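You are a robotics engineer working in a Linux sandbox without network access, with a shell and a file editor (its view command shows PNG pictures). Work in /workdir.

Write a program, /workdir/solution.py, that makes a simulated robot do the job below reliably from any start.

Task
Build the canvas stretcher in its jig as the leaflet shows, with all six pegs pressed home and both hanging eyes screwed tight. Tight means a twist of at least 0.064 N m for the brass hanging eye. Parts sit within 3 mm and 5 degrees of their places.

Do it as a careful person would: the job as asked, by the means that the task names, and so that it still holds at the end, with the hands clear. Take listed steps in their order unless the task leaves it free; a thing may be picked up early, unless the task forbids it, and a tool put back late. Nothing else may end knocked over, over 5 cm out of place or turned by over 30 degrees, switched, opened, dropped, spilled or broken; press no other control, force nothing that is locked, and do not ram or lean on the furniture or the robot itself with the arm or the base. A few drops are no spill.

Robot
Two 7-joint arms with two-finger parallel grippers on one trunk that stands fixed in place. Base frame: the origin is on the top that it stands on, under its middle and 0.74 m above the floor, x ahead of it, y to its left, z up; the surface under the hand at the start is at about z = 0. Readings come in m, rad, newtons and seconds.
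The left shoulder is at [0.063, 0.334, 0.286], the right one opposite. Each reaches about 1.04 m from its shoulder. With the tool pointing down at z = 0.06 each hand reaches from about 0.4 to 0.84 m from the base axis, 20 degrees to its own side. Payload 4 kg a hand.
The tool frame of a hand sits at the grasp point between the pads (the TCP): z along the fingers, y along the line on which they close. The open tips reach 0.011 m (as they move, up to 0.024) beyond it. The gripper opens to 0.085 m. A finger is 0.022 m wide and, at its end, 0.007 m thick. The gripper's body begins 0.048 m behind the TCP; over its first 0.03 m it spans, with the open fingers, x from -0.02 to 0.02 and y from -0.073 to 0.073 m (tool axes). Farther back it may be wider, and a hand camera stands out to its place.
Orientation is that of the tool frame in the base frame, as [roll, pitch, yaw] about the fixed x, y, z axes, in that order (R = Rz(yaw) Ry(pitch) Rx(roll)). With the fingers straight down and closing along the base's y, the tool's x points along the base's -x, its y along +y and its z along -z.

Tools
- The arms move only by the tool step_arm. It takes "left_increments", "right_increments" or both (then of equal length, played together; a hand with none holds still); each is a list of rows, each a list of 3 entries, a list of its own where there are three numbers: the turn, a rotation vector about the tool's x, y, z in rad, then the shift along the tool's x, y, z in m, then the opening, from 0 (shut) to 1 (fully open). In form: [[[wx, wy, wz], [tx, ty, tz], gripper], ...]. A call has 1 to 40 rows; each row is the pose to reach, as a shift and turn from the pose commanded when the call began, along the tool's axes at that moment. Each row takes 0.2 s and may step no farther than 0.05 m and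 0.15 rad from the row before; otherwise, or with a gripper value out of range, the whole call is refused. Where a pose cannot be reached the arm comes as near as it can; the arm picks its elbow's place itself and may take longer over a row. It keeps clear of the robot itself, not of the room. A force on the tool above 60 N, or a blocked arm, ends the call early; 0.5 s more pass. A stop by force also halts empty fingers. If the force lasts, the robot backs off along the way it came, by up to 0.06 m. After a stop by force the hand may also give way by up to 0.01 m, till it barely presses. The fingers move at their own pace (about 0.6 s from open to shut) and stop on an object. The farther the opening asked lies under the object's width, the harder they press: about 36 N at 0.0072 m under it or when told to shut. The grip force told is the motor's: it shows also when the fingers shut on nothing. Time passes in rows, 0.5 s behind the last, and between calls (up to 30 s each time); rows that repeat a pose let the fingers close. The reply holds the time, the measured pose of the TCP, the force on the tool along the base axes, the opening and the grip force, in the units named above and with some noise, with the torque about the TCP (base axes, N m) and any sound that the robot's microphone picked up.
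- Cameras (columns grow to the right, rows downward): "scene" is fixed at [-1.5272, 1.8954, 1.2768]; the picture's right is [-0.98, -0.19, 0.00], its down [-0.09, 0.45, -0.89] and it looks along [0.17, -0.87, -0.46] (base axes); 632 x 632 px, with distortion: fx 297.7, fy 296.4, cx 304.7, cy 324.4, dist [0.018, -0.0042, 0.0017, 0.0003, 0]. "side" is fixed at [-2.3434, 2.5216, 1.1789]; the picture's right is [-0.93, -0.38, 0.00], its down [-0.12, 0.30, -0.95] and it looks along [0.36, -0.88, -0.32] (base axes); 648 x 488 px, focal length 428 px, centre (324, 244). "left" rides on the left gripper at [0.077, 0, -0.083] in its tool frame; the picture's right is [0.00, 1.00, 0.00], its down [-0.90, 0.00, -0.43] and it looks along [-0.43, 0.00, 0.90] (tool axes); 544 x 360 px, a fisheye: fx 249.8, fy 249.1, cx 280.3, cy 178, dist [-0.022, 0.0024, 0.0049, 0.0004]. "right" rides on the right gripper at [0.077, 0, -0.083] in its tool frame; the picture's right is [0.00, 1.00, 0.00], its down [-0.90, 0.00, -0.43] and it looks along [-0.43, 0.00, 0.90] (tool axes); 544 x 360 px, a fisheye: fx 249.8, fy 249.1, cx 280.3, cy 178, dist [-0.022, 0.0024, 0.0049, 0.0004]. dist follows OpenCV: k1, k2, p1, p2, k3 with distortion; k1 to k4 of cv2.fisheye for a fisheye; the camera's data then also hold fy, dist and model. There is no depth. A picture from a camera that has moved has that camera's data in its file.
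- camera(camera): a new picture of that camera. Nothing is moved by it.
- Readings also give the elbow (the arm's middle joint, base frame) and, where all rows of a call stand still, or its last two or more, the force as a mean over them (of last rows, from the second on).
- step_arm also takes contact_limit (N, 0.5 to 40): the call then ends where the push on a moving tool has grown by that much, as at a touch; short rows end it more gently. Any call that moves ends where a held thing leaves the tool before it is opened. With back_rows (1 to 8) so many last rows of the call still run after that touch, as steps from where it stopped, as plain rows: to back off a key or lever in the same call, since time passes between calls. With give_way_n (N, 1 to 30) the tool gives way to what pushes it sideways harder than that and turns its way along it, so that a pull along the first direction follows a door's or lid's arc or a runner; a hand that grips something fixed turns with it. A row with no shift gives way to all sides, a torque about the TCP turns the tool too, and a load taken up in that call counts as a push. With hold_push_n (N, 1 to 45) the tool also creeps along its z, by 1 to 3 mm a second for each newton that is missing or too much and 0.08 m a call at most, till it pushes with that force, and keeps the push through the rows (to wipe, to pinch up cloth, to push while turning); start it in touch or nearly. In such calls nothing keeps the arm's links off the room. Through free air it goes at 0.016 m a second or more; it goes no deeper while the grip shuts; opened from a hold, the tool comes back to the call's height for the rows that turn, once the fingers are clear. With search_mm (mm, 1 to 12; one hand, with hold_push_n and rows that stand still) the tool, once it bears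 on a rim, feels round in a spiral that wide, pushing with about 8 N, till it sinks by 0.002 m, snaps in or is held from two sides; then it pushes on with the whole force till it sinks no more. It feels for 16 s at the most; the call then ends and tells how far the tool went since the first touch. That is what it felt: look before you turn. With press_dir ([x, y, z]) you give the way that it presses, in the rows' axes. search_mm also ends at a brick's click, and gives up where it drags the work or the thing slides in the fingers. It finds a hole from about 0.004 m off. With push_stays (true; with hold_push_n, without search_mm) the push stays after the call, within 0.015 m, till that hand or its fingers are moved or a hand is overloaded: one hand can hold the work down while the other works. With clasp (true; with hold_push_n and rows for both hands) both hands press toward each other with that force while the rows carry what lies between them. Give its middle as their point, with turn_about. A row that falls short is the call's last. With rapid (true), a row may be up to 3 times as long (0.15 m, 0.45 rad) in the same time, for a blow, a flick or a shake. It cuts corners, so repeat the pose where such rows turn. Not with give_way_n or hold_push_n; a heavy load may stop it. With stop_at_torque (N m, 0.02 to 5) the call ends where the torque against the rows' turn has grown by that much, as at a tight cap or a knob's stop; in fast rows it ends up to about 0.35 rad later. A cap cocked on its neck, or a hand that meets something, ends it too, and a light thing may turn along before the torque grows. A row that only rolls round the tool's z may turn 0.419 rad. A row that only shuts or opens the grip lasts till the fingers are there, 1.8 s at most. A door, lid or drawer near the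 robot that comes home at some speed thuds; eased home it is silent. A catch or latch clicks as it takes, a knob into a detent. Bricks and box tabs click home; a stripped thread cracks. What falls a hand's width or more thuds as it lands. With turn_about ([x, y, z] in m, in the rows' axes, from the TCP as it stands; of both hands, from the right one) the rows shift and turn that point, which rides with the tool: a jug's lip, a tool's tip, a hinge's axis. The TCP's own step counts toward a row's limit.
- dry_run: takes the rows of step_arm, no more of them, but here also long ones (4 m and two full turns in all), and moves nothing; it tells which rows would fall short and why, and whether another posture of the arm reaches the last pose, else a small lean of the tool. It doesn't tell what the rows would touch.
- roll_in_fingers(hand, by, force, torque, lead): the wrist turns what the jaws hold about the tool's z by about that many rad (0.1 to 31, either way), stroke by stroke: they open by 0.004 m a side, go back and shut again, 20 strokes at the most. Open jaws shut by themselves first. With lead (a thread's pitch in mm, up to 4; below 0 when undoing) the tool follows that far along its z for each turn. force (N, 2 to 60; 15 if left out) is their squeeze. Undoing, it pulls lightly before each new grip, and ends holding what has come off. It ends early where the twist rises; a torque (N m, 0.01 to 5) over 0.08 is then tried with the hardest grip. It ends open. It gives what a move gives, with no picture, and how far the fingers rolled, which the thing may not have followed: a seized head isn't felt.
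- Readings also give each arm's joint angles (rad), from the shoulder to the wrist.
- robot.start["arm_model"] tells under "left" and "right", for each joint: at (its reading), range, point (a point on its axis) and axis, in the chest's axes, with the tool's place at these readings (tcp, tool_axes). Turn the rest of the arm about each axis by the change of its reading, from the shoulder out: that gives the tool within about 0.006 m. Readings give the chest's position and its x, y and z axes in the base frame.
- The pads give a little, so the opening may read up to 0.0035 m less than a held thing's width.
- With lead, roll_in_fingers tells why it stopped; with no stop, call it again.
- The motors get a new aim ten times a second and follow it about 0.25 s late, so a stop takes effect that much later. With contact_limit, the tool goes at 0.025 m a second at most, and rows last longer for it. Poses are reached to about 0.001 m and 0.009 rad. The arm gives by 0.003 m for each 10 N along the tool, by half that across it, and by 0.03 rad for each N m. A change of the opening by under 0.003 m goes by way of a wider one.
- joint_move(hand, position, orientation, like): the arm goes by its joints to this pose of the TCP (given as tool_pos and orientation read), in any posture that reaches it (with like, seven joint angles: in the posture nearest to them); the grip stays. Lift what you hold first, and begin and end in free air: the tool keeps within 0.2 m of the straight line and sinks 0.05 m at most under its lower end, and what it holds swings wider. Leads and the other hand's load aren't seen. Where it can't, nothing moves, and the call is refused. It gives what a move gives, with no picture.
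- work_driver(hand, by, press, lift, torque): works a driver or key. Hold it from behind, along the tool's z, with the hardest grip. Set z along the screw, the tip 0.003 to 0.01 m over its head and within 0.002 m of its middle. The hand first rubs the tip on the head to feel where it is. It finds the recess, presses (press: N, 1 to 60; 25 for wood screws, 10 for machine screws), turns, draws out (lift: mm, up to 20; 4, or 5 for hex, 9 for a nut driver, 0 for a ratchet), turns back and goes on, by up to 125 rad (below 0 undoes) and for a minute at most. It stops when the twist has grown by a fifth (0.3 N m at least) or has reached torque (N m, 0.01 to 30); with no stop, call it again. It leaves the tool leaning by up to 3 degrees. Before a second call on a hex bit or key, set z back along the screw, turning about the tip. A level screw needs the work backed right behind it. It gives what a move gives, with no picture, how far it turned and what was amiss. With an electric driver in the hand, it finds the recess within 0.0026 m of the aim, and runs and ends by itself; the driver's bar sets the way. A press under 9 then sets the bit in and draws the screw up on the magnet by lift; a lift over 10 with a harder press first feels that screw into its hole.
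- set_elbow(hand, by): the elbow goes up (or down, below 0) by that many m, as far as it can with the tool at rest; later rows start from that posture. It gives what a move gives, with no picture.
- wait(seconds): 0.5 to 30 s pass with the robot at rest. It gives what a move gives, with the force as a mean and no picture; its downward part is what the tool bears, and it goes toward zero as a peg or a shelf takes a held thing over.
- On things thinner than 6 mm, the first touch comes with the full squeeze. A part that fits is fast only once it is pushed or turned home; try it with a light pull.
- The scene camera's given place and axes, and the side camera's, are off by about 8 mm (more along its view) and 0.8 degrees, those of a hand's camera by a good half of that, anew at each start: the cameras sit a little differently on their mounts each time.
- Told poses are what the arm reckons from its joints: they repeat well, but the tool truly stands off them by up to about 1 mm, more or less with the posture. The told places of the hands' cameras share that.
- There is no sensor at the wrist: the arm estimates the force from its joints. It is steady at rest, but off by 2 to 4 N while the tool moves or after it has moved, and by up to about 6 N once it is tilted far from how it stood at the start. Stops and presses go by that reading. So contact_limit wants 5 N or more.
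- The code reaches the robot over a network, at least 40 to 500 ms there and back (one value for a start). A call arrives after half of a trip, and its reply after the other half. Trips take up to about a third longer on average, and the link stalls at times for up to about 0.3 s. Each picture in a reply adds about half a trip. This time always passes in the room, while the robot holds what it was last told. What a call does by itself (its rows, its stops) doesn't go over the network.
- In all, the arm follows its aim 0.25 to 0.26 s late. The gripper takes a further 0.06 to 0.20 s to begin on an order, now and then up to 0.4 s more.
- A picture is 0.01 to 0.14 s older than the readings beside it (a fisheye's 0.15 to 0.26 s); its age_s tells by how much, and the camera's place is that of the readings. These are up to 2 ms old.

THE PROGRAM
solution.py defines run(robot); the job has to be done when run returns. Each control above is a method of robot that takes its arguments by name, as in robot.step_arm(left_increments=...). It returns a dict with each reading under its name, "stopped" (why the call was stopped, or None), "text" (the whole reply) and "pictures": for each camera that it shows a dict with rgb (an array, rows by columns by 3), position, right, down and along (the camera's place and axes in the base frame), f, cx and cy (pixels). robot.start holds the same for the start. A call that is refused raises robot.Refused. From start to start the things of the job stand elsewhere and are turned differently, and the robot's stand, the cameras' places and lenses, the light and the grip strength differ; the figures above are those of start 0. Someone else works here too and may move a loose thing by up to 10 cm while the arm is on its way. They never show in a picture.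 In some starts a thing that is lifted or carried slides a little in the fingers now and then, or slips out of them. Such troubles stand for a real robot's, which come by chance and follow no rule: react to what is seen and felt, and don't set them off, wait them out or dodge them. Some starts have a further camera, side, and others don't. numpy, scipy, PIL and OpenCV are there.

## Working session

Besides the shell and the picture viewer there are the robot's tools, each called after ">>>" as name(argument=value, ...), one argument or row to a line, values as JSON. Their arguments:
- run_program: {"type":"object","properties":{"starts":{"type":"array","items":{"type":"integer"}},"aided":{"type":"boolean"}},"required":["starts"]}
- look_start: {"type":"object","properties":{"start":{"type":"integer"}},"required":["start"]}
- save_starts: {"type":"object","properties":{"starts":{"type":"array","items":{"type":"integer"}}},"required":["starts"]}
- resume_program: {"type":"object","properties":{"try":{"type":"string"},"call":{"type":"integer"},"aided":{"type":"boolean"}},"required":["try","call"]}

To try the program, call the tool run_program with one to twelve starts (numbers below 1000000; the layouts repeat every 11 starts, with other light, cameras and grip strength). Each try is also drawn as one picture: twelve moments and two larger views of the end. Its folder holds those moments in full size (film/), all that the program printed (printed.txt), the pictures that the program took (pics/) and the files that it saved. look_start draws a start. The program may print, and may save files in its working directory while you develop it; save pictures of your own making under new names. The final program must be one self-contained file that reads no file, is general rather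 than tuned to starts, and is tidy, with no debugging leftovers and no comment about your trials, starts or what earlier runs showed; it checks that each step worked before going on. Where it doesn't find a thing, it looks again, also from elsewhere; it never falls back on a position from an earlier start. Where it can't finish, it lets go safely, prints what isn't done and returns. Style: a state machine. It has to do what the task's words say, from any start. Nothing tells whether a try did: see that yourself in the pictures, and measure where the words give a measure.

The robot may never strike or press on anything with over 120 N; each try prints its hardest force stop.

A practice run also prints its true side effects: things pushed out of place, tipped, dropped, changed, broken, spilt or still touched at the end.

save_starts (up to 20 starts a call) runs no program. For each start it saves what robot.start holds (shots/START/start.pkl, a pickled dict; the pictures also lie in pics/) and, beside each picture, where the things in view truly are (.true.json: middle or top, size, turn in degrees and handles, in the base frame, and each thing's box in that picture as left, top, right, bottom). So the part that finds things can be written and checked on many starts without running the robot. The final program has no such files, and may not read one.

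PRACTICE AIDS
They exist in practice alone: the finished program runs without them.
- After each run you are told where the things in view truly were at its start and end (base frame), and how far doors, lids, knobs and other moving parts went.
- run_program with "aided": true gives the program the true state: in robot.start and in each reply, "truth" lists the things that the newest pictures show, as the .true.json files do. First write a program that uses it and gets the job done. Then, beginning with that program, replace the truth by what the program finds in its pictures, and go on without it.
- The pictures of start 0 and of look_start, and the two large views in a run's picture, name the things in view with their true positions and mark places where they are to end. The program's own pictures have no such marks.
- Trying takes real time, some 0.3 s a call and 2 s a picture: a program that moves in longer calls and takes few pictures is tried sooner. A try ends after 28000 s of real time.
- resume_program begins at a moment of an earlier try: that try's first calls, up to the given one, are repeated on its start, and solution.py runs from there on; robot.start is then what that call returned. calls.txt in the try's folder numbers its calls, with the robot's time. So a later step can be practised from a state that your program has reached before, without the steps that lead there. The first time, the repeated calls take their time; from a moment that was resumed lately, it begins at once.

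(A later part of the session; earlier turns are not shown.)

```bash
cd /workdir && cat dev/s8_hands.py dev/s7_grasps.py
```

```text
# ------------------------------------------------------------------------------------- looking and carrying

# Views that cover the bench: x and y of the spot looked at, then yaw and slant in degrees.
SURVEY = {"left": [(0.33, -0.06, 0, 20), (0.45, 0.25, -20, 15), (0.40, 0.36, -80, 25), (0.24, 0.28, -120, 10),
                   (0.24, 0.10, -60, -15), (0.30, 0.22, 30, 0)],
          "right": [(0.45, -0.48, 0, 25), (0.58, -0.45, 0, 10), (0.52, -0.28, 20, 15), (0.33, -0.10, 70, 20),
                    (0.20, -0.30, 120, 15), (0.17, -0.48, 60, -15), (0.32, -0.45, -40, -5)]}
PARKING = {"left": (0.25, 0.55, 0.2), "right": (0.25, -0.62, 0.2)}
CLEAR_HEIGHT = 0.11     # above this, the hand is clear of all that lies on the bench


def views_about(target, reach, yaws, slant):
    """Tool poses that look at the target about these ways, and the cost of straying from them."""
    options = grid(yaws, np.arange(-40, 41, 20) * DEG, np.array([0, -15, 15, -30]) * DEG)
    poses = np.array([viewpoint(target, reach, yaw + aside, slant + steeper) for yaw, aside, steeper in options])
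    return poses, np.abs(options[:, 1:]) @ [1.5, 2]


def close_views(part, boxes, earlier):
    """Tool poses for a close look at the part, and their costs: it must be in plain sight, and seen
    from another side than in the earlier views."""
    poses = np.array([viewpoint(part.centre, 0.19, yaw, slant)
                      for yaw, slant in grid(FULL_TURN, np.array([-25, -10, 10, 25, 35]) * DEG)])
    eyes, tops = (poses @ MOUNT)[:, :3, 3], part.balls[::4, :3] + 0.002 * Z
    costs = np.array([4 * np.any([box.hides(eye, tops) for box in boxes], 0).mean() for eye in eyes])
    for view in earlier:
        costs += [5 * max(0, 50 * DEG - angle(eye - part.centre, view.eye - part.centre)) for eye in eyes]
    return poses, costs


class Hands:
    """Both arms at the bench: one works while the other is parked."""

    def __init__(self, robot, scene):
        readings = dict(robot.start)
        self.scene = scene
        self.arm, self.other = (Arm(robot, name, readings) for name in ("left", "right"))
        self.held = None        # what the working hand holds, in the tool's axes

    def nearest(self, point):
        return sorted((self.arm, self.other), key=lambda arm: np.linalg.norm(arm.chain.foot - point))

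    def use(self, arm):
        if arm is not self.arm:
            self.park()
            self.arm, self.other = self.other, self.arm

    def park(self):
        self.reach(np.array([level(*PARKING[self.arm.name], yaw) @ DOWN for yaw in FULL_TURN]))

    def planner(self):
        return Planner(self.arm, self.other, self.scene.boxes(), self.arm.gap, self.held and load_of(self.held))

    def reach(self, poses, costs=0.0, ends=None):
        """Travels to the cheapest of the tool poses from which the arm can go straight on to its end
        pose. Returns its index."""
        planner = self.planner()
        for _ in range(3):
            postures, efforts = planner.postures(poses, ends, count=6)
            if not np.isfinite(efforts).any():
                break
            best = np.argmin(efforts + costs)
            with contextlib.suppress(NoWay):
                self.arm.travel(planner, postures[best], poses[best])
                return best
        raise NoWay(f"the {self.arm.name} arm cannot get there")

    def hover(self, arms, gap, goals, costs=0.0):
        """Brings the first of the arms that can, with this opening, above the cheapest of the goals. Returns its index."""
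        for arm in arms:
            self.use(arm)
            arm.set_gap(gap)
            with contextlib.suppress(NoWay):
                return self.reach(raised(goals, 0.04), costs, goals)
        raise NoWay("no hand gets there")

    def view_of(self, arm, reply):
        other = self.other if arm is self.arm else self.arm
        return View(reply["pictures"][arm.name], arm, np.r_[arm.chain.column, other.chain.body(other.posture)])

    def snap(self):
        self.arm.call("wait", seconds=0.5)
        return self.view_of(self.arm, self.arm.call("camera", camera=self.arm.name))

    def look(self, poses, costs):
        self.reach(poses, costs)
        return self.snap()

    def survey(self, views, stray):
        """Adds the working hand's views of its side of the bench, each off the usual one by stray()."""
        arm = self.arm
        arm.set_gap(FULL_GAP)
        for spot in SURVEY[arm.name]:
            if views and self.scene.leaflet is None:
                self.scene.note_leaflet(views)
            x, y, yaw, slant = spot + stray()
            with contextlib.suppress(NoWay):
                views.append(self.look(*views_about(np.array([x, y, 0]), 0.3, [yaw * DEG], slant * DEG)))
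        if not arm.camera_fix.any():
            fix = calibrate([view for view in views if view.arm is arm], arm.camera_fix)
            if fix is None:
                raise Surprise(f"the {arm.name} camera shows too little to be calibrated")
            arm.camera_fix = fix

    def carry(self, width, seat):
        """Takes the held thing above its seat, or above a free spot. Returns the tool pose that sets it down."""
        hovers, costs, ends = carry_goals(self.scene, self.planner(), self.held, width, seat, self.arm.pose[:3, 3])
        return ends[self.reach(hovers, costs, ends)]

    def bring(self, width, seat):
        """Carries the held thing above its seat, anew if it has turned in the fingers. Returns the view from there."""
        for _ in range(3):
            axis = self.held.pose[:3, 2]
            self.carry(width, seat)
            view = self.regard()
            if angle(axis, self.held.pose[:3, 2]) < 8 * DEG:
                break
        self.scene.follow([view], self.load.boxes)
        return view

    def grips(self, width):
        return abs(self.arm.gap - width) < 0.004

    @property
    def load(self):
        return self.held.carried(self.arm.pose)

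    def regard(self):
        """A view in which it has been seen how the held thing now sits in the fingers."""
        kind, view = self.held.kind, self.snap()
        if not self.grips(kind.width):
            raise Trouble(f"the {kind.name} has slipped in the fingers")
        if kind in SHANK:
            grip = inverse(self.held.pose) @ frame(apply(self.held.pose, kind.hold * Z))
            skew = 12 if kind is EYE else 1.5
            stiffness = springs((2.5, 2.5, 2.5), (skew, 10, skew), grip)
            fits = [fit_part([view], kind, self.load.pose @ grip @ turn(pivot * DEG * Y) @ inverse(grip), stiffness)
                    for pivot in (0, -20, 20)]
            fits[0].quality += 0.03
            fit = fit_part([view], kind, best_of(fits, -1).pose, stiffness)
        else:
            stiffness, shade = springs((8, 1.5, 1.5), (0.5, 4, 1), inverse(self.held.pose)), "warm" if kind is LONG_BAR else "bright"
            fits = [fit_thing([view], kind, self.load.pose @ frame(slide * X), stiffness, 0.2, shade) for slide in (0, -0.009, 0.009)]
            fits[0].quality += 0.05
            fit = best_of(fits, -1)
        if fit.quality > 0.45:
            self.held = fit.carried(inverse(self.arm.pose))
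        return view

    def let_go(self, gap):
        """Opens the jaws and rises. Returns the thing as it was left."""
        thing, self.held = self.load, None
        self.arm.set_gap(gap)
        if thing.kind in ON_SIDE.values():
            self.arm.go(self.arm.aim @ frame(-0.035 * Z), step=0.005)
        self.arm.rise(HOVER)
        return thing

    def straight_down(self):
        """The tool's pose as it is, but with the finger tips at the bench."""
        return raised(self.arm.aim, tip_reach(0) - self.arm.aim[2, 3])

    def get_clear(self):
        height = self.arm.aim[2, 3]
        if height < 2 * CLEAR_HEIGHT:
            self.arm.rise(max(CLEAR_HEIGHT - height, 0.02))


# ------------------------------------------------------------------------------------- grasps

HOVER = 0.05            # how far above a grasp the hand looks at it
ABOVE_SEAT = 0.085      # how far above its seat a bar is looked at
ABOVE_HOLE = 0.022      # how far above the frame a small part's tip is looked at
TOUCH = 0.002           # finger tips may come down on what is under them, so they are checked this much higher
DRAG = 0.04             # how far a thing is dragged that cannot be gripped where it lies
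RELEASE = 0.011         # how much wider than a thing the jaws open to let it go
LYING_HEIGHT = {PEG: 0.008, EYE: 0.003}     # of the place where a lying part is gripped
LYING_TILT = 97 * DEG                       # of an eye, which rests on its ring and its collar
EYE_SLANT = 35 * DEG                        # an eye that slants more from the fingers gives way as it goes in
LEANS = np.arange(-60, 61, 10) * DEG        # of the tool, about the line on which its jaws close
TIPPED = 50 * DEG                           # a bar on its side that is tipped so far falls upright
FULL_TURN = np.arange(-180, 180, 30) * DEG
DOWN = turn(np.pi * Y)


@dataclass(eq=False)
class Grasp:
    thing: Thing
    pose: np.ndarray                # of the tool, as the jaws shut
    width: float                    # between the shut jaws
    cost: float
    gap: float = FULL_GAP           # between the jaws on their way down
    arm: Arm = None
    posture: np.ndarray = None      # of the arm, hovering above the thing
    seat: Thing = None              # where the thing goes; None if it has to be laid aside first

    @property
    def held(self):
        return self.thing.carried(inverse(self.pose))


def tight(clearance, scale=0.0025):
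    """The cost of passing so closely."""
    return np.where(clearance > 0.0004, 1.5 * np.exp(-np.maximum(clearance, 0) / scale) + 3 * (clearance < 0.0012), np.inf)


def awkward(spots, arm):
    """How far the spots lie from where this arm or its twin, whichever is nearer, is most nimble."""
    return np.abs(np.linalg.norm(np.abs(spots) - np.abs(arm.chain.foot), axis=1) - 0.47)


def bar_grasps(bar):
    """Tool poses across the bar, beside its middle so that the camera sees that, and their costs."""
    top = bar.kind.size[2]
    heights = top - np.array([min(0.013, bar.centre[2] + top / 2 - 0.0075), 0.008]) + tip_reach(bar.kind.width)
    options = grid((-0.06, -0.045, -0.027, 0, 0.027, 0.045, 0.06), (0, np.pi))
    poses = np.array([[bar.pose @ level(x, 0, height, yaw) @ DOWN for height in heights] for x, yaw in options])
    camera_side = np.sign(options[:, :1] * np.cos(options[:, 1:]))
    return poses, 30 * np.abs(np.abs(options[:, :1]) - 0.027) - 0.1 * camera_side + [0, 2.5]


def pad_grasps(contacts, jaw_axes, width, floor):
    """Tool poses (attitudes by places on the pads) whose pads close on the contacts, with the
    finger tips no lower than the floor, and their costs."""
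    attitudes = np.array([along(contacts.mean(0), jaws[2] * jaws - Z, jaws) @ turn(lean * Y)
                          for jaws in jaw_axes for lean in LEANS]).reshape(-1, 4, 4)
    pads = grid(np.arange(-0.012, 0.0121, 0.0015), (0.007, 0.004, 0.002, 0, -0.002))
    poses = attitudes[:, None] @ np.array([frame((x, 0, bite - tip_reach(width))) for x, bite in pads])
    poses[..., 2, 3] = np.maximum(poses[..., 2, 3], floor - (poses[..., 2, :3] @ finger_points(width).T).min(-1))
    on_pads = (contacts - poses[..., None, :3, 3]) @ poses[..., :3, :3]
    margins = np.minimum(FINGER_HALF_WIDTH - np.abs(on_pads[..., 0]), tip_reach(width) - on_pads[..., 2])
    costs = (4 * np.exp(-np.maximum(margins, 0) / 0.0022).mean(-1) + 0.6 * (1 + poses[..., 2, 2])
             + 1.5 * np.abs(poses[..., 2, 1]))
    return poses, np.where((margins > 0.0015).mean(-1) > 0.6, costs, np.inf)


def lies_flat(part):
    """Whether it is an eye that lies with its ring about level."""
    return part.kind is EYE and abs(part.pose[2, 1]) > np.cos(17 * DEG)


def askew(held):
    """Whether it is an eye that has to be righted in the fingers before it can go in."""
    return held.kind is EYE and angle(held.pose[:3, 2], -Z) > EYE_SLANT


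def cross_grasps(part, direct):
    """Grasps on a peg's head or across an eye's ring; direct ones leave the shank free to go in."""
    kind, axis = part.kind, part.pose[:3, 2]
    if kind is PEG:
        normal, first, spread = axis, unit(np.cross(axis, Z + 1e-6 * X)), (-0.004, 0, 0.004)
    else:
        normal, first, spread = Z if lies_flat(part) else part.pose[:3, 1], part.pose[:3, 0], (0,)
    jaw_axes = [apply(turn(spin * normal), first) for spin in np.arange(0, 360, 15) * DEG]
    poses, costs = pad_grasps(apply(part.pose, np.outer(np.add(kind.hold, spread), Z)),
                              [jaws for jaws in jaw_axes if abs(jaws[2]) < 0.5 and abs(jaws @ axis) < 0.75],
                              kind.width, part.bottom)
    corners = grid((-FINGER_HALF_WIDTH, FINGER_HALF_WIDTH), (-kind.width, kind.width), [tip_reach(kind.width)], [1])
    on_part = inverse(part.pose) @ poses
    corners = on_part[..., :3, :] @ corners.T
    slant = np.arccos(np.clip(-on_part[..., 2, 2], -1, 1))
    shank_free, skew = corners[..., 2, :].min(-1) > SET_IN[kind] + 0.0005, np.abs(on_part[..., 2, 1])
    off_middle = np.abs(((kind.hold * Z - on_part[..., :3, 3]) * on_part[..., :3, 0]).sum(-1))
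    if not direct:
        overhang = (unit(on_part[..., None, :2, 2]) @ corners[..., :2, :]).max((-2, -1)) - LYING_HEIGHT[kind]
        costs += np.where(np.abs(slant - np.pi / 2) < 65 * DEG, (slant - np.pi / 2) ** 2 + 200 * np.maximum(overhang, 0), np.inf)
    elif kind is PEG:
        camera_low = np.maximum(-on_part[..., 2, 0] - 0.35, 0)
        costs += np.where(shank_free & (slant < 80 * DEG), slant ** 2 + 4 * camera_low, np.inf)
    else:
        can_be_righted = (on_part[..., 2, 0] > 0) & (skew < 0.2) & (slant < 110 * DEG)
        costs += np.where((off_middle < 0.007) & np.where(slant > EYE_SLANT, can_be_righted, shank_free),
                          2 * np.minimum(slant, EYE_SLANT) ** 2, np.inf)
    return poses, costs + 1.5 * skew + 400 * (kind is EYE) * np.maximum(off_middle - 0.004, 0)


def lengthwise_grasps(part):
    """Grasps on both ends of a lying part."""
    axis, length = part.pose[:3, 2], part.kind.size[2]
    contacts = apply(part.pose, np.outer((0.002, part.kind.hold), Z))
    contacts[:, 2] = part.centre[2] - abs(axis[2]) * length / 2 + 0.001
    jaw_axes = [compass(heading(axis) + yaw * DEG) for yaw in (0, 180, -12, 12, 168, 192) if abs(axis[2]) < 0.3]
    poses, costs = pad_grasps(contacts, jaw_axes, length, part.bottom)
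    off_middle = ((part.centre - poses[..., :3, 3]) * poses[..., :3, 1]).sum(-1)
    poses[..., :3, 3] += off_middle[..., None] * poses[..., :3, 1]
    return poses, costs + 2 * np.abs(poses[..., :3, 0] @ axis)


def resting(scene, part):
    """The part as it has to stand or lie on something flat, and a box for what it rests on."""
    _, normal, axis = part.pose[:3, :3].T
    if abs(axis[2]) > np.cos((22 if part.kind is PEG else 12) * DEG):
        axis = np.sign(axis[2]) * Z
    elif lies_flat(part):
        axis, normal = compass(heading(axis)) + np.cos(LYING_TILT) * Z, Z
    part = Thing(part.kind, along(part.centre, axis, normal) @ frame(-part.kind.size[2] / 2 * Z), part.quality)
    sunk = 0 if scene.in_board(part) else np.clip(-scene.gap_under(part), 0, 0.004)
    part.pose = raised(part.pose, max(sunk, -part.bottom))
    return part, slab(frame(part.centre * [1, 1, 0]), (-0.05, 0.05), (-0.05, 0.05), (-0.01, max(0, part.bottom - 0.001)))


def load_of(held):
    """A few balls that stand for the held thing."""
    if held.kind in SHANK:
        return np.c_[apply(held.pose, np.outer((0.005, 0.014, held.kind.hold), Z)), (0.005, 0.006, held.kind.width / 2)]
    return held.balls


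def seat_goals(scene, held, seat):
    """Tool poses that put the held thing at its seat (a small part with its tip on the hole), and
    their costs: the camera should have the frame in view."""
    place = scene.place(seat).pose
    if held.kind not in SHANK:
        return np.array([place @ turn(yaw * Z) @ inverse(held.pose) for yaw in (0, np.pi)]), np.zeros(2)
    goals = np.array([place @ level(0, 0, SHANK[held.kind], yaw) @ inverse(held.pose) for yaw in np.arange(0, 360, 20) * DEG])
    inward = unit((scene.jig.pose - place)[:2, 3])
    return goals, 0.4 * (held.kind is PEG) * (1 - unit(goals[:, :2, 0]) @ inward)


def release_poses(held, width):
    """Tool poses that bring the held thing down on the origin till it or a finger touches, and their
    costs: how far a small part has yet to fall. A bar on its side is tipped so that it falls upright."""
    if held.kind not in SHANK:
        tool = turn(TIPPED * held.carried(DOWN).pose[:3, 0]) @ DOWN
        bar = held.carried(tool)
        lowest = np.r_[bar.boxes[0].corners(), apply(tool, finger_points(width + RELEASE))][:, 2].min()
        return np.array([moved(tool, -np.r_[bar.centre[:2], lowest])]), np.zeros(1)
    tools, falls = [], []
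    for lean in LEANS:
        tool = turn(lean * Y) @ DOWN
        part = held.carried(tool)
        lowest = min(part.bottom, apply(tool, finger_points(width))[:, 2].min())
        stands = held.kind is PEG and part.pose[2, 2] > np.cos(6 * DEG)
        tools.append(moved(tool, -np.r_[part.centre[:2], lowest]))
        falls.append(part.bottom - lowest if stands else part.centre[2] - lowest - LYING_HEIGHT[held.kind])
    return np.array(tools), 300 * np.array(falls) + 0.5 * np.abs(LEANS)


def aside_goals(scene, arm, held, width, start):
    """Tool poses that lay the held thing on a free spot of the bench near the start, and their costs."""
    spots, boxes = floor_points((0.2, -0.6), (0.66, 0.5), 0, 0.03).reshape(-1, 3), scene.boxes() + scene.leaflet_cover()
    cramped = np.maximum(0.08 + held.kind.size.max() / 4 - np.min([box.distance(spots) for box in boxes], 0), 0)
    ways = np.linalg.norm(spots - start, axis=1) + 8 * cramped + 2 * awkward(spots, arm)
    tools, falls = release_poses(held, width)
    leans = {*np.argsort(falls)[:2], len(tools) // 2}
    spot, lean, yaws = np.int32(grid(np.argsort(ways)[:4], leans, range(0, 360, 45))).T
    goals = np.array([level(*at, yaw * DEG) for at, yaw in zip(spots[spot], yaws)]) @ tools[lean]
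    head_outward = ((goals @ held.pose)[:, :3, 2] * unit(spots[spot] - arm.chain.foot)).sum(1)
    load = load_of(held)
    room = box_clearance(place_balls(goals, load), load[:, 3], boxes + POLE)
    return goals, ways[spot] + falls[lean] + tight(room - 0.005, 0.01) + 2 * (held.kind is PEG) * (1 + head_outward)


def carry_goals(scene, planner, held, width, seat, start):
    """Where the tool may take the held thing, at its seat or else at a free spot: the poses above
    it, their costs, and the lowest poses there."""
    if seat:
        goals, costs = seat_goals(scene, held, seat)
        lowest = raised(goals, -SET_IN.get(held.kind, 0))
        # A bar waits beside its seat, where it does not hide the seat's fences.
        hover = ABOVE_HOLE * Z if held.kind in SHANK else ABOVE_SEAT * Z + (scene.jig.centre - scene.place(seat).centre) * [0.7, 0.7, 0]
    else:
        goals, costs = aside_goals(scene, planner.arm, held, width, start)
        hover, lowest = HOVER * Z, goals
    costs = costs + tight(planner.hand_clearance(raised(lowest, TOUCH), (width, width + RELEASE)), 0.004)
    fitting = np.isfinite(costs)
    return moved(goals[fitting], hover), costs[fitting], lowest[fitting]


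def in_line(held):
    """The held eye, turned about the line between the pads till it points along the fingers."""
    return Thing(EYE, along(apply(held.pose, EYE.hold * Z), -Z, X) @ frame(-EYE.hold * Z))


def righting_paths(jig_pose, held):
    """Paths of the tool that turn an eye, gripped lying, in line with the fingers: its tip rests on
    a side of the brace while its ring is brought over the tip, then the hand comes upright."""
    slant, ring = angle(held.pose[:3, 2], -Z), apply(held.pose, EYE.hold * Z)
    tilt, lean = min(slant, 50 * DEG), max(slant - 50 * DEG, 0)
    stages = [(0.005, 0.03, tilt, lean), (0.005, 0, tilt, lean), (0, 0, tilt, lean), (0, 0, tilt * 2 / 3, lean),
              (0, 0, tilt / 3, lean), (0, 0, 0, lean), (0, 0, 0, lean / 2), (0, 0, 0, 0), (0.005, 0, 0, 0), (0.005, 0.03, 0, 0)]
    path = np.array([frame((-back, 0, up)) @ turn(-tilt * Y) @ frame(EYE.hold * Z) @ turn((tilt + lean) * Y) @ DOWN @ frame(-ring)
                     for back, up, tilt, lean in stages])
    return np.array([jig_pose @ level(x, side * (BRACE.width / 2 + 0.0018), FRAME_TOP - 0.008, -side * np.pi / 2) @ path
                     for side in (-1, 1) for x in (0, -0.04, 0.04)])


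def righting_way(scene, planner, held):
    """Which of the righting paths is the best, its first pose and the posture there; or None."""
    paths = righting_paths(scene.jig.pose, held)
    postures, costs = planner.postures(paths[:, 0], paths[:, -2])
    costs += [tight(planner.hand_clearance(path, [EYE.width]).min()) for path in paths]
    best = costs.argmin()
    return (best, paths[best, 0], postures[best]) if np.isfinite(costs[best]) else None


def fitting_grasps(planner, thing, poses, costs, width, spares):
    """For each attitude, the cheapest of its grasps that the hand has room for and the arm can reach."""
    fits, usable = np.full((len(spares), *costs.shape), np.inf), np.isfinite(costs)
    for fit, spare in zip(fits, spares if usable.any() else ()):
        room = planner.hand_clearance(raised(poses[usable], TOUCH), (width, width + spare))
        fit[usable] = costs[usable] + tight(room) + tight(spare / 2)
    grasps = []
    for attitude in np.flatnonzero(np.isfinite(fits).any((0, 2))):
        spare, pad = np.unravel_index(fits[:, attitude].argmin(), fits[:, attitude].shape)
        grasps.append(Grasp(thing, poses[attitude, pad], width, fits[spare, attitude, pad], width + spares[spare], planner.arm))
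    if grasps:
        tools = np.array([grasp.pose for grasp in grasps])
        for grasp, posture, cost in zip(grasps, *planner.postures(raised(tools, HOVER), tools, count=6)):
            grasp.posture, grasp.cost = posture, grasp.cost + cost
    return [grasp for grasp in grasps if np.isfinite(grasp.cost)]


def plan_grasp(scene, arm, other, thing, direct, failed=()):
    """The best grasp with which this arm can bring the thing to a seat (direct) or lay it aside, or
    None. It keeps away from the tool poses of grasps that failed."""
    kind, boxes = thing.kind, scene.boxes(thing)
    if kind in SHANK:
        thing, floor = resting(scene, thing)
        planner = Planner(arm, other, boxes + [floor], kind.width + 0.014)
        grasps = fitting_grasps(planner, thing, *cross_grasps(thing, direct), kind.width, (0.014, 0.008))
        if not direct:
            grasps += fitting_grasps(planner, thing, *lengthwise_grasps(thing), kind.size[2], (0.012, 0.007))
    else:
        planner = Planner(arm, other, boxes, kind.width + 0.02)
        grasps = fitting_grasps(planner, thing, *bar_grasps(thing), kind.width, (0.02, 0.013, 0.009, 0.006))
    for grasp, pose in itertools.product(grasps, failed):
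        grasp.cost += 2 * np.exp(-distance(grasp.pose, pose) / 0.03 - swing_between(grasp.pose, pose) / 0.4)
    complete = []
    for grasp in sorted(grasps, key=lambda grasp: grasp.cost)[:12]:
        carrying = Planner(arm, other, boxes, grasp.width, load_of(grasp.held))
        righted = direct and askew(grasp.held)
        if righted and not righting_way(scene, carrying, grasp.held):
            continue
        held = in_line(grasp.held) if righted else grasp.held
        for seat in scene.free_seats(kind) if direct else [None]:
            hovers, costs, ends = carry_goals(scene, carrying, held, grasp.width, seat, thing.centre)
            cost = np.min(costs + carrying.postures(hovers, ends, grasp.posture, count=6)[1], initial=np.inf)
            if np.isfinite(cost):
                grasp.seat, grasp.cost = seat, grasp.cost + cost
                complete.append(grasp)
                break
        if len(complete) == 4:
            break
    return min(complete, key=lambda grasp: grasp.cost, default=None)


def plan_drag(scene, planner, thing):
    """The level shift that gives the thing most room, the tool poses that set the shut finger tips
    on its top for that, and their costs."""
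    balls, ways = thing.balls, DRAG * np.array([compass(yaw) for yaw in FULL_TURN])
    walls = [box for box in planner.boxes + scene.leaflet_cover() + POLE if box.top > thing.bottom + 0.005]
    room = sum(np.minimum(box_clearance(balls[:, :3] + share * ways[:, None], balls[:, 3], walls), 0.03) for share in (0.2, 0.6, 1))
    way = ways[np.argmax(room - 0.2 * awkward(thing.centre + ways, planner.arm))]
    tops = balls[:, :3] + balls[:, 3:] * Z
    top = tops[tops[:, 2].argmax()] if thing.kind in SHANK else apply(thing.pose, thing.kind.size[2] * Z)
    options = grid(FULL_TURN, (0, -0.008, 0.008), (0, -0.005, 0.005))
    poses = np.array([level(*top, yaw) @ frame((x, y, tip_reach(0))) @ DOWN for yaw, x, y in options])
    room = np.min([planner.hand_clearance(moved(poses, shift), [0]) for shift in (0 * way, way)], 0)
    costs = 150 * np.abs(options[:, 1:]).sum(1) + tight(room)
    return way, poses[np.isfinite(costs)], costs[np.isfinite(costs)]
```

```bash
cd /workdir && cat dev/s6_scene.py dev/s5_finders.py
```

```text
# ------------------------------------------------------------------------------------- the scene

LEAFLET_LEAN, LEAFLET_HALF_WIDTH = 30.5 * DEG, 0.214
SHANK = {PEG: 0.016, EYE: 0.013}        # how deep a part's tip is in its hole at the end
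SET_IN = {PEG: 0.008, EYE: 0.008}       # how deep it goes in without force

SURE = 0.62                             # the quality from which a fitted small part is believed

# The places of the parts in the jig's axes, in the leaflet's order.
SEATS = ([Thing(LONG_BAR, level(x, 0, PLATE_TOP, np.pi / 2)) for x in (-SPAN_X, SPAN_X)]
         + [Thing(SHORT_BAR, level(0, y, PLATE_TOP)) for y in (SPAN_Y, -SPAN_Y)]
         + [Thing(BRACE, level(0, 0, PLATE_TOP))]
         + [Thing(PEG, level(x, y, FRAME_TOP - SHANK[PEG])) for y in (SPAN_Y, 0, -SPAN_Y) for x in (-SPAN_X, SPAN_X)]
         + [Thing(EYE, level(0, y, FRAME_TOP - SHANK[EYE])) for y in (SPAN_Y, -SPAN_Y)])
BAR_SEATS, HOLES = SEATS[:5], SEATS[5:]


def apart(part, other):
    return np.linalg.norm(part.centre - other.centre) > 0.014


class Scene:
    """What is known of the bench: the room, the jig with what sits in it, and the loose things."""

    def __init__(self):
        self.leaflet = self.jig = self.board = None
        self.loose = []
        self.hints = []         # what may be a small part, but did not show well
        self.filled = {}        # seat -> the thing in it, in the jig's axes
        self.done = set()       # seats whose bar lies home, whose peg is pressed or whose eye is tight

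    def place(self, seat):
        return seat.carried(self.jig.pose)

    def free_seats(self, kind):
        return [seat for seat in SEATS if seat.kind is kind and seat not in self.filled]

    def loose_ones(self, kind):
        return [thing for thing in self.loose if thing.kind in (kind, ON_SIDE.get(kind))]

    def room(self):
        """The leaning leaflet, the shelf above it and the wall behind it."""
        if self.leaflet is None:
            return []
        front = self.leaflet[0, 3]
        return [slab(self.leaflet @ turn(LEAFLET_LEAN * Y), (0, 0.2), (-LEAFLET_HALF_WIDTH, LEAFLET_HALF_WIDTH), (0, 0.31)),
                slab(np.eye(4), (front - 0.015, 1), (-2, 2), (0.62, 0.7)),
                slab(np.eye(4), (front + 0.21, 1), (-2, 2), (0, 1))]

    def leaflet_cover(self):
        """The part of the bench that the leaflet takes up or hides."""
        return [slab(self.leaflet, (0, 0.3), (-LEAFLET_HALF_WIDTH, LEAFLET_HALF_WIDTH), (0, 0.3))]

    def boxes(self, *without):
        """Everything that is in the way, but for these things or seats."""
        things = [thing for thing in (self.jig, self.board, *self.loose) if thing and thing not in without]
        things += [thing.carried(self.jig.pose) for seat, thing in self.filled.items() if seat not in without]
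        return self.room() + [box for thing in things for box in thing.boxes]

    def fill(self, seat, thing):
        self.filled[seat] = thing.carried(inverse(self.jig.pose))

    def empty(self, seat):
        self.filled.pop(seat, None)
        self.done.discard(seat)

    def forget(self, thing):
        self.loose, self.hints = ([other for other in things if other is not thing] for things in (self.loose, self.hints))

    def solids(self):
        """The boxes of all but the small parts."""
        return self.boxes(*HOLES, *(thing for thing in self.loose if thing.kind in SHANK))

    def gap_under(self, part):
        """How far the small part is above the bench, or whatever else is under it."""
        balls, floors = part.balls, 0
        for box in self.solids():
            over = box.distance(balls[:, :3] * [1, 1, 0] + (box.top - 0.001) * Z) < 0
            floors = np.maximum(floors, box.top * (over & (balls[:, 2] > box.top - 0.003)))
        return (balls[:, 2] - balls[:, 3] - floors).min()

    def in_board(self, thing):
        return self.board and thing.kind in SHANK and self.board.boxes[0].distance(thing.pose[:3, 3]) < -0.003

    def on_jig(self, thing):
        return self.jig.boxes[0].distance(thing.centre * [1, 1, 0] + PLATE_TOP / 2 * Z) < 0

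    def may_be_loose(self, part):
        """Whether a fitted small part is neither sunk into a solid nor one that sits in the frame."""
        head = part.balls[part.kind.balls[:, 2] > SHANK[PEG], :3]
        sunk = np.any([box.distance(head) < 0 for box in self.solids()], 0).mean() > 0.3
        seated = [self.place(seat) for seat in self.filled if seat.kind is part.kind]
        return not sunk and all(apart(part, other) for other in seated)

    def settled(self, views, part):
        """The small part fitted again at the height at which it rests on what is under it."""
        gap, upright = self.gap_under(part), inverse(part.pose) @ frame(part.centre)
        if not -0.002 < gap < 0.0045:
            return part
        fit = fit_part(views, part.kind, raised(part.pose, -gap), springs((5, 5, 0.05), (0.1, 0.1, 5), upright), self.boxes())
        return Thing(part.kind, fit.pose, part.quality)

    def seen_again(self, view, thing, listed):
        """The loose thing as a view from just above shows it, or as it was known if that view is poor."""
        boxes, upright = self.boxes(listed), inverse(thing.pose) @ frame(thing.centre)
        if thing.kind in SHANK and not view.shows(thing.centre[None], boxes)[0]:
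            return thing
        if thing.kind in SHANK:
            seen = fit_part([view], thing.kind, thing.pose, springs((2.5, 2.5, 0.4), (0.1, 0.1, 6), upright), boxes)
        else:
            seen = fit_thing([view], thing.kind, thing.pose, springs((8, 8, 1), (0.3, 0.3, 3), upright), 0.2, boxes=boxes)
        if np.linalg.norm(seen.centre - thing.centre) > 0.008 or seen.quality < 0.45:
            raise Surprise(f"the {thing.kind.name} is no longer where it was")
        return seen if seen.quality > 0.72 else thing

    def bar_in(self, views, seat):
        """The bar that the views show lying home in the seat, or None."""
        place = self.place(seat)
        above = [box for other in BAR_SEATS if other in self.filled and seat.kind is LONG_BAR and other.kind is not LONG_BAR
                 for box in self.place(other).boxes]
        heads = [box for hole in HOLES if hole in self.filled for box in self.place(hole).boxes]
        bar = fit_thing(views, seat.kind, place.pose, NUDGED if seat in self.done else LYING, 0.25, reach=0.004, boxes=above + heads)
        off = np.abs(bar.boxes[0].corners() - place.boxes[0].corners()).max()
        return bar if bar.quality > 0.55 and off < 0.0045 else None

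    def part_in(self, views, hole):
        """The peg or eye that the views show standing in the hole, or None."""
        place, boxes = self.place(hole), self.boxes(hole)
        starts = [place.pose @ level(0, 0, 0.002, yaw) for yaw in ([0] if hole.kind is PEG else np.arange(0, 180, 30) * DEG)]
        upright = springs((5, 5, 10), (3, 3, 60))
        part = best_of([fit_part(views, hole.kind, start, upright, boxes) for start in starts], 0.5)
        if part is None:
            return None
        *aside, proud = apply(inverse(place.pose), apply(part.pose, SHANK[hole.kind] * Z)) - SHANK[hole.kind] * Z
        return part if np.hypot(*aside) < 0.005 and -0.004 < proud < 0.013 and part.pose[2, 2] > 0.95 else None

    def note_leaflet(self, views):
        leaflet = find_leaflet(views)
        if leaflet is not None:
            self.leaflet = leaflet

    def read(self, views):
        """Finds everything anew in the views of a survey."""
        self.note_leaflet(views)
        if self.leaflet is None:
            raise Surprise("the leaflet is not to be seen")
        jig = find_jig(views, self.jig, [] if self.jig is None else self.boxes(self.jig, *self.loose))
        if jig is None:
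            raise Surprise("the jig is not to be seen")
        self.jig, self.loose, self.hints = jig, [], []
        self.board = find_peg_board(views, self.leaflet_cover())
        self.read_seats(views)
        self.read_bars(views)
        for kind in (PEG, EYE):
            needed = len(self.free_seats(kind))
            for rank, part in enumerate(self.loose_parts(views, kind) if needed else ()):
                (self.loose if part.quality > (SURE if rank < needed else 0.85) else self.hints).append(part)

    def read_seats(self, views):
        for seat in BAR_SEATS[::-1]:
            if self.bar_in(views, seat):
                self.filled[seat] = seat
                self.done.add(seat)
            elif not any(upper in self.done for upper in (SEATS[2:] if seat.kind is LONG_BAR else HOLES)):
                self.empty(seat)
        for hole in HOLES if all(seat in self.filled for seat in BAR_SEATS) else ():
            part = self.part_in(views, hole)
            if part:
                self.fill(hole, part)
            elif hole not in self.done:
                self.empty(hole)

    def read_bars(self, views):
        """Finds the loose bars on the bench. Any that are still missing may have fallen: they may lean
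        on an edge, lie across the frame, or lie on their side."""
        seated = [self.place(seat) for seat in BAR_SEATS if seat in self.filled]
        covered = self.leaflet_cover() + [thing.boxes[0] for thing in (self.board, *seated) if thing]
        pitched, wide = np.outer((0, -12, 12), Y), [(LYING, 0.016), (FREE, 0.006)]
        searches = [(False, 0.013, [0 * Y], [(LYING, 0.006)]), (False, 0.02, [0 * Y], wide)]
        searches += [(False, height, pitched, wide) for height in (0.044, 0.032)]
        searches += [(True, height, [0 * Z, 180 * Z], wide) for height in (0.018, 0.033, 0.046)]
        for on_side, *search in searches:
            missing = [ON_SIDE[kind] if on_side else kind for kind in ON_SIDE
                       if len(self.free_seats(kind)) > sum(bar.quality > 0.85 for bar in self.loose_ones(kind))]
            bars = distinct(seated + self.loose + find_bars(views, covered, missing, *search))
            self.loose = [bar for bar in bars if bar not in seated]

    def loose_parts(self, views, kind):
        """What looks like a part of this kind and sits in no hole, the best fitted first."""
        boxes, parts = self.boxes(*self.loose_ones(kind)), []
        for spot in part_spots(views, kind, self.leaflet_cover(), 12):
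            part = find_part(views, kind, spot, boxes)
            if part and part.quality > 0.35 and self.may_be_loose(part) and all(apart(part, other) for other in parts):
                parts.append(part)
        return sorted(parts, key=lambda part: -part.quality)

    def follow(self, views, covers=()):
        """Takes up small shifts of the jig and the peg board that the views show."""
        for thing in filter(None, (self.jig, self.board)):
            boxes = self.boxes(thing) + list(covers)
            outline = apply(thing.pose, thing.kind.outline[:, :3])
            near = [view.shows(outline, boxes) & (unit(view.eye - outline)[:, 2] > 0.5) for view in views]
            if np.any(near, 0).mean() > 0.2:
                fit = fit_thing(views, thing.kind, thing.pose, NUDGED, 0.1, boxes=boxes)
                if fit.quality < 0.45:
                    raise Surprise(f"the {thing.kind.name} is no longer where it was")
                thing.pose = level(*fit.pose[:2, 3], 0, heading(fit.pose[:3, 0]))

    def hole_in(self, view, hole, covers=()):
        """Where this very view shows the mouth of the hole; if it shows too little of the bar, the jig tells."""
        seat = min(BAR_SEATS[2:], key=lambda seat: distance(seat.pose, hole.pose))
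        bar = fit_thing([view], seat.kind, self.place(seat).pose, springs((3, 3, 1), (0.2, 0.2, 1)), 0.12,
                        reach=0.005, boxes=self.boxes(self.jig, *BAR_SEATS) + list(covers))
        jig_pose = bar.pose @ inverse(seat.pose) if bar.quality > 0.5 else self.jig.pose
        return apply(jig_pose, [*hole.pose[:2, 3], FRAME_TOP])

# ------------------------------------------------------------------------------------- finding things

CELL = 0.003
BENCH = ((-0.03, -0.69), (0.75, 0.58))
HALF_TURN = np.arange(-90, 90, 2) * DEG


def springs(millimetres, degrees, anchor=np.eye(4)):
    """What holds a fit to its start: how far it may well shift along and turn about the axes of
    the anchor, which is a frame in the thing's own axes."""
    axes, origin = anchor[:3, :3].T, anchor[:3, 3]
    to_anchor = np.block([[axes, -axes @ np.cross(np.eye(3), origin)], [np.zeros((3, 3)), axes]])
    return to_anchor * 2.5 / np.r_[np.multiply(millimetres, 0.001), np.multiply(degrees, DEG)][:, None]


FREE = springs((80, 80, 80), (45, 45, 45))
LYING = springs((80, 80, 80), (1.5, 45, 45))
ON_BENCH = springs((80, 80, 0.8), (0.15, 0.15, 45))
NUDGED = springs((4, 4, 5), (0.1, 0.1, 0.7))


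def mosaic(views, material, height, covered=(), unseen=0.0):
    """The bench from above: from -0.5 to 0.5, how well the views agree that the material is at this height."""
    points = floor_points(*BENCH, height, CELL)
    total = weights = 0
    for view in views:
        weight = view.sample(view.free, points) * ramp(unit(view.eye - points)[..., 2], 0.45, 0.9) ** 2
        total, weights = total + weight * (view.sample(view.maps[material], points) - 0.5), weights + weight
    shares = (total + 0.002 * unseen) / (weights + 0.002)
    for box in covered:
        shares[box.distance(points) < 0.003] = -0.5
    return np.float32(shares)


def peaks(scores, spacing, least, count):
    """The cells of the highest local maxima."""
    cells, kept = np.argwhere((scores == maximum_filter(scores, spacing)) & (scores > least)), []
    for cell in cells[np.argsort(-scores[tuple(cells.T)])]:
        if len(kept) < count and all(np.abs(cell - other).max() > spacing / 2 for other in kept):
            kept.append(cell)
    return kept


def rough_places(shares, kind, yaws, count, least=0.45):
    """Where the kind's pattern fits the mosaic best: level poses on the bench."""
    reach = int(np.linalg.norm(np.abs(kind.pattern)[:, :4].reshape(-1, 2, 2).max(2), axis=1).max() / CELL) + 1
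    around = floor_points([-reach * CELL] * 2, [(reach + 0.5) * CELL] * 2, 0, CELL)
    scores = []
    for yaw in yaws:
        x, y, _ = (around @ turn(yaw * Z)[:3, :3]).transpose(2, 0, 1)
        patches = [(ramp(np.minimum.reduce([x - x0, x1 - x, y - y0, y1 - y]), -CELL / 2, CELL / 2), weight)
                   for x0, x1, y0, y1, weight in kind.pattern]
        kernel = sum(weight * patch / patch.sum() for patch, weight in patches)
        scores.append(cv2.filter2D(shares, -1, np.float32(kernel), borderType=cv2.BORDER_REPLICATE))
    turns = np.argmax(scores, 0)
    return [level(*(BENCH[0] + CELL * cell), 0, yaws[turns[tuple(cell)]])
            for cell in peaks(np.max(scores, 0), 9, least, count)]


def improve(pose, start, slopes, misses, stiffness):
    """One least squares step of the pose; the springs hold it to the start pose."""
    back = inverse(pose) @ start
    slopes = np.vstack([*slopes, stiffness])
    misses = np.concatenate([*misses, stiffness @ np.r_[back[:3, 3], rotvec_of(back[:3, :3])]])
    step = np.linalg.lstsq(slopes, misses, rcond=None)[0]
    step /= max(1, np.linalg.norm(step[:3]) / 0.005, np.linalg.norm(step[3:]) / 0.25)
    return pose @ frame(step[:3]) @ turn(step[3:])


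def edge_misses(view, outline, pose, shade, reach, boxes):
    """For the edge samples that the view shows: their index, how many pixels off the picture has
    the edge, the slopes of that, and how clear the edge is."""
    points, outward = outline[:, :3].copy(), outline[:, 3:6]
    sight = unit(apply(inverse(pose), view.eye) - points)
    points[:, 2] -= outline[:, 6] * ((sight * outward).sum(1) > 0)
    index = np.flatnonzero((sight[:, 2] > 0.35) & view.shows(apply(pose, points + 0.002 * outward), boxes)
                           & view.shows(apply(pose, points - 0.002 * outward)))
    if not len(index):
        return index, np.zeros(0), np.zeros((0, 6)), np.zeros(0)
    points, outward = points[index], outward[index]
    pixels, slopes = view.slopes(pose, points)
    tangent = unit(np.einsum("ni,nij->nj", np.cross(Z, outward), slopes[:, :3]))
    normal = tangent[:, ::-1] * [1, -1]
    scale = np.einsum("ni,nij,nj->n", outward, slopes[:, :3], normal)
    normal *= np.sign(scale)[:, None]
    span = max(2.0, reach * np.median(np.abs(scale)))
    steps = np.arange(-np.ceil(span) - 1, np.ceil(span) + 1.1, 0.25)
    across = np.float32(pixels[:, None] + steps[:, None] * normal[:, None])
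    profile = gaussian_filter1d(cv2.remap(view.maps[shade], across[..., 0], across[..., 1], cv2.INTER_LINEAR), 3, 1)
    fall, steps = profile[:, :-8] - profile[:, 8:], steps[4:-4]
    best = (fall * np.exp(-0.5 * (steps / span) ** 2)).argmax(1)
    near = np.maximum(fall - 0.6 * fall[np.arange(len(fall)), best, None], 0) * (np.abs(steps - steps[best, None]) < 1.6)
    misses = near @ steps / (near.sum(1) + 1e-9)
    return index, misses, np.einsum("nij,nj->ni", slopes, normal), ramp(fall[np.arange(len(fall)), best], 0.02, 0.12)


def fit_edges(views, outline, start, stiffness, shade, reach=0.006, boxes=()):
    """The pose near the start at which the outline lies on the edges in the views, and for each
    sample the share of the views showing it that agree (NaN if none shows it)."""
    pose = start
    for reach in reach * np.array([1, 1, 0.7, 0.5, 0.3, 0.2, 0.2]):
        found = [edge_misses(view, outline, pose, shade, reach, boxes) for view in views]
        index, misses, slopes, clear = (np.concatenate(column) for column in zip(*found))
        weights = np.sqrt(clear / (1 + (misses / max(0.6, 500 * reach)) ** 2))
        pose = improve(pose, start, [slopes * weights[:, None]], [misses * weights], stiffness)
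    agree = np.bincount(index, (np.abs(misses) < 1.2) & (clear > 0.3), len(outline))
    shown = np.bincount(index, minlength=len(outline))
    return pose, np.where(shown, agree / np.maximum(shown, 1), np.nan)


def fit_thing(views, kind, start, stiffness=FREE, least_shown=0.5, shade="bright", **options):
    """The thing as fitted to the views; its quality is the share of its outline that they confirm."""
    pose, agreement = fit_edges(views, kind.outline, start, stiffness, "green" if kind is JIG else shade, **options)
    return Thing(kind, pose, np.nansum(agreement) / max(np.isfinite(agreement).sum(), least_shown * len(agreement)))


def best_of(things, least):
    best = max(things, key=lambda thing: thing.quality, default=None)
    return best if best and best.quality >= least else None


def find_leaflet(views):
    """The middle of the leaflet's lower edge, x toward the wall."""
    places = rough_places(mosaic(views, "paper", 0.003), LEAFLET, np.arange(-20, 21, 2) * DEG, 1, 0.5)
    return places[0] if places else None


def find_jig(views, last_seen=None, boxes=()):
    places = rough_places(mosaic(views, "plate", PLATE_TOP), JIG, HALF_TURN, 4, 0.15)
    fits = [fit_thing(views, JIG, pose, ON_BENCH, reach=0.008) for pose in places]
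    if last_seen:
        fits.append(fit_thing(views, JIG, last_seen.pose, ON_BENCH, boxes=boxes))
    return best_of(fits, 0.5)


def find_peg_board(views, covered):
    places = rough_places(mosaic(views, "wood", 0.026, covered), PEG_BOARD, HALF_TURN, 2)
    return best_of([fit_thing(views, PEG_BOARD, pose @ turn(half * Z), ON_BENCH) for pose in places for half in (0, np.pi)], 0.6)


def overlap(a, b):
    spine = a.centre + np.outer(np.linspace(-0.4, 0.4, 9) * a.kind.size[0], a.pose[:3, 0])
    return (b.boxes[0].distance(spine) < 0.004).mean() > 0.4


def find_bars(views, covered, kinds, height, tilts, stages):
    """Fits of bars of these kinds with their middle at about this height. Each fit starts from one of
    the tilts (rotation vectors in degrees) and goes through the stages (stiffness and reach)."""
    shares = mosaic(views, "wood", height + 0.003, covered)
    bars = []
    for kind in kinds:
        for pose, tilt in itertools.product(rough_places(shares, kind, HALF_TURN, 12, 0.3), tilts):
            bar = Thing(kind, raised(pose, height) @ turn(tilt * DEG) @ frame(-kind.size[2] / 2 * Z))
            if not any(other.quality > 0.93 and overlap(bar, other) for other in bars):
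                for stiffness, reach in stages:
                    bar = fit_thing(views, kind, bar.pose, stiffness, 0.8, reach=reach)
                bars.append(bar)
    return bars


def distinct(bars):
    """Of fits that overlap the best one, if it is good enough."""
    found = []
    for bar in sorted(bars, key=lambda bar: -bar.quality):
        if bar.quality > 0.65 and not any(overlap(bar, other) for other in found):
            found.append(bar)
    return found


def window(view, point, reach):
    """The pixels (rows by columns by 2) of the picture within reach of the point."""
    half = int(reach * view.focal[0] / np.linalg.norm(point - view.eye)) + 3
    steps = np.arange(-half, half + 1)
    return np.float32(np.dstack(np.meshgrid(steps, steps)) + np.round(view.project(point)))


def crop(image, pixels):
    return cv2.remap(image, pixels[..., 0], pixels[..., 1], cv2.INTER_NEAREST)


def silhouette(view, balls, pixels):
    """How many pixels outside the image of the balls each pixel lies, and which ball is nearest."""
    centres = view.project(balls[:, :3]).astype(np.float32)
    radii = balls[:, 3] * view.focal[0] / np.linalg.norm(balls[:, :3] - view.eye, axis=1)
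    outside = np.hypot(pixels[..., :1] - centres[:, 0], pixels[..., 1:] - centres[:, 1]) - np.float32(radii)
    return outside.min(-1), outside.argmin(-1)


def contrast(outside, scale, weights=1.0):
    """Weights that compare a silhouette with a band round it; scale is in pixels per metre."""
    inside = ramp(outside, 0.5, -0.5) * weights
    band = ramp(outside, 1, 2) * (outside < 2 + 0.003 * scale) * weights
    return np.float32(inside / (inside.sum() + 1) - band / (band.sum() + 1))


def resting_attitudes(kind):
    """Ways in which a small part may stand or lie, each with its middle at the origin."""
    if kind is PEG:
        tilts = [(0 * X, 1, 360), (180 * X, 1, 360), (45 * X, 8, 360), (88 * X, 18, 360)]
    else:
        tilts = [(0 * X, 6, 180), (92 * X, 24, 360)] + [(tilt * axis, 12, 360) for tilt in (55, 130) for axis in (X, Y)]
    return [turn(yaw * Z) @ turn(tilt * DEG) @ frame(-kind.size[2] / 2 * Z)
            for tilt, count, span in tilts for yaw in np.arange(count) * span * DEG / count]


def rough_parts(views, kind, spot, reach, count):
    """The poses near the spot at which the part's silhouette suits the views best."""
    across = np.arange(-reach, reach + 1e-6, 0.002)
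    places = grid(spot[0] + across, spot[1] + across, np.arange(0.004, 0.056, 0.0025))
    attitudes = resting_attitudes(kind)
    scores = np.zeros((len(attitudes), len(places)))
    for view in views:
        small = window(view, spot, kind.size[2] / 2 + 0.006)
        large = window(view, spot, kind.size[2] / 2 + reach + 0.035)
        shares = crop(view.maps[kind.material], large)
        lookup = np.float32(view.project(places) - view.project(spot) + len(large) // 2).reshape(len(across), -1, 2)
        for score, attitude in zip(scores, attitudes):
            outside, _ = silhouette(view, Thing(kind, moved(attitude, spot)).balls, small)
            response = cv2.filter2D(shares, -1, contrast(outside, view.focal[0] / np.linalg.norm(spot - view.eye)))
            score += cv2.remap(response, lookup[..., 0], lookup[..., 1], cv2.INTER_LINEAR).ravel()
    return [moved(attitudes[i], places[scores[i].argmax()]) for i in np.argsort(-scores.max(1))[:count]]


def silhouette_misses(view, part, blur, boxes):
    """Slopes and misses of the pixels along the part's outline, and how well the view confirms it."""
    balls, pixels = part.balls, window(view, part.centre, part.kind.size[2] / 2 + 0.008)
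    fronts = balls[:, :3] + balls[:, 3:] * unit(view.eye - balls[:, :3])
    shown = np.flatnonzero(~view.hidden(fronts, boxes))
    if len(shown) < len(balls) / 4:
        return np.zeros((0, 6)), np.zeros(0), np.nan
    outside, nearest = silhouette(view, balls[shown], pixels)
    nearest = shown[nearest]
    depths = np.linalg.norm(fronts - view.eye, axis=1)[nearest, None]
    usable = crop(view.free, pixels) * ~view.hidden(view.eye + depths * view.rays(pixels), boxes)
    shares = crop(view.maps[part.kind.material], pixels)
    quality = (contrast(outside, view.focal[0] / depths.mean(), usable) * shares).sum()
    rim = (np.abs(outside) < 3 * blur) & (usable > 0)
    centres, slopes = view.slopes(part.pose, part.kind.balls[:, :3])
    expected = 1 / (1 + np.exp(1.7 * outside[rim] / blur))
    misses = cv2.GaussianBlur(shares, (0, 0), 0.8 * blur)[rim] - expected
    trust = np.where(misses > 0, 1 / np.sqrt(1 + (misses / 0.4) ** 2), 1)
    swell = trust * 1.7 / blur * expected * (1 - expected)
    slopes = swell[:, None] * np.einsum("nij,nj->ni", slopes[nearest[rim]], unit(pixels[rim] - centres[nearest[rim]]))
    both = np.c_[slopes, trust * misses]
    both -= np.outer(swell, swell @ both) / (swell @ swell + 1e-9)     # a fatter or thinner image tells nothing
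    return both[:, :6], both[:, 6], quality if usable[outside < 0].mean() > 0.3 else np.nan


def fit_part(views, kind, start, stiffness=FREE, boxes=()):
    """The small part as fitted to the views; its quality is how well it stands out in them."""
    pose, covers = start, [view.in_front_of(Thing(kind, start).centre, 0.025, boxes) for view in views]
    for blur in (2, 2, 1.4, 1.4, 1, 1, 1, 1):
        slopes, misses, qualities = zip(*[silhouette_misses(view, Thing(kind, pose), blur, cover)
                                          for view, cover in zip(views, covers)])
        pose = improve(pose, start, slopes, misses, stiffness)
    return Thing(kind, pose, np.nansum(qualities) / max(np.isfinite(qualities).sum(), min(2, len(views))))


def find_part(views, kind, spot, boxes, reach=0.012):
    """The part of this kind near the spot, from the four views that show it nearest."""
    views = [view for view in views if view.shows(spot[None] + 0.008 * Z, boxes)[0]]
    views = sorted(views, key=lambda view: np.linalg.norm(view.eye - spot) / unit(view.eye - spot)[2])[:4]
    if len(views) < 2:
        return None
    fits = [fit_part(views, kind, pose, boxes=boxes) for pose in rough_parts(views, kind, spot, reach, 3)]
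    return best_of([fit for fit in fits if fit.bottom > -0.005], 0.0)


def part_spots(views, kind, covered, count):
    """Places where something has the colour of this kind of part."""
    heights = np.array([0.006, 0.018, 0.03, 0.042])
    layers = np.array([cv2.GaussianBlur(mosaic(views, kind.material, height, covered, -0.5), (0, 0), kind.size[0] / 3 / CELL)
                       for height in heights]) + 0.5
    return [np.r_[BENCH[0] + CELL * cell, heights[layers[:, cell[0], cell[1]].argmax()]]
            for cell in peaks(layers.max(0), 9, 0.12, count)]
```

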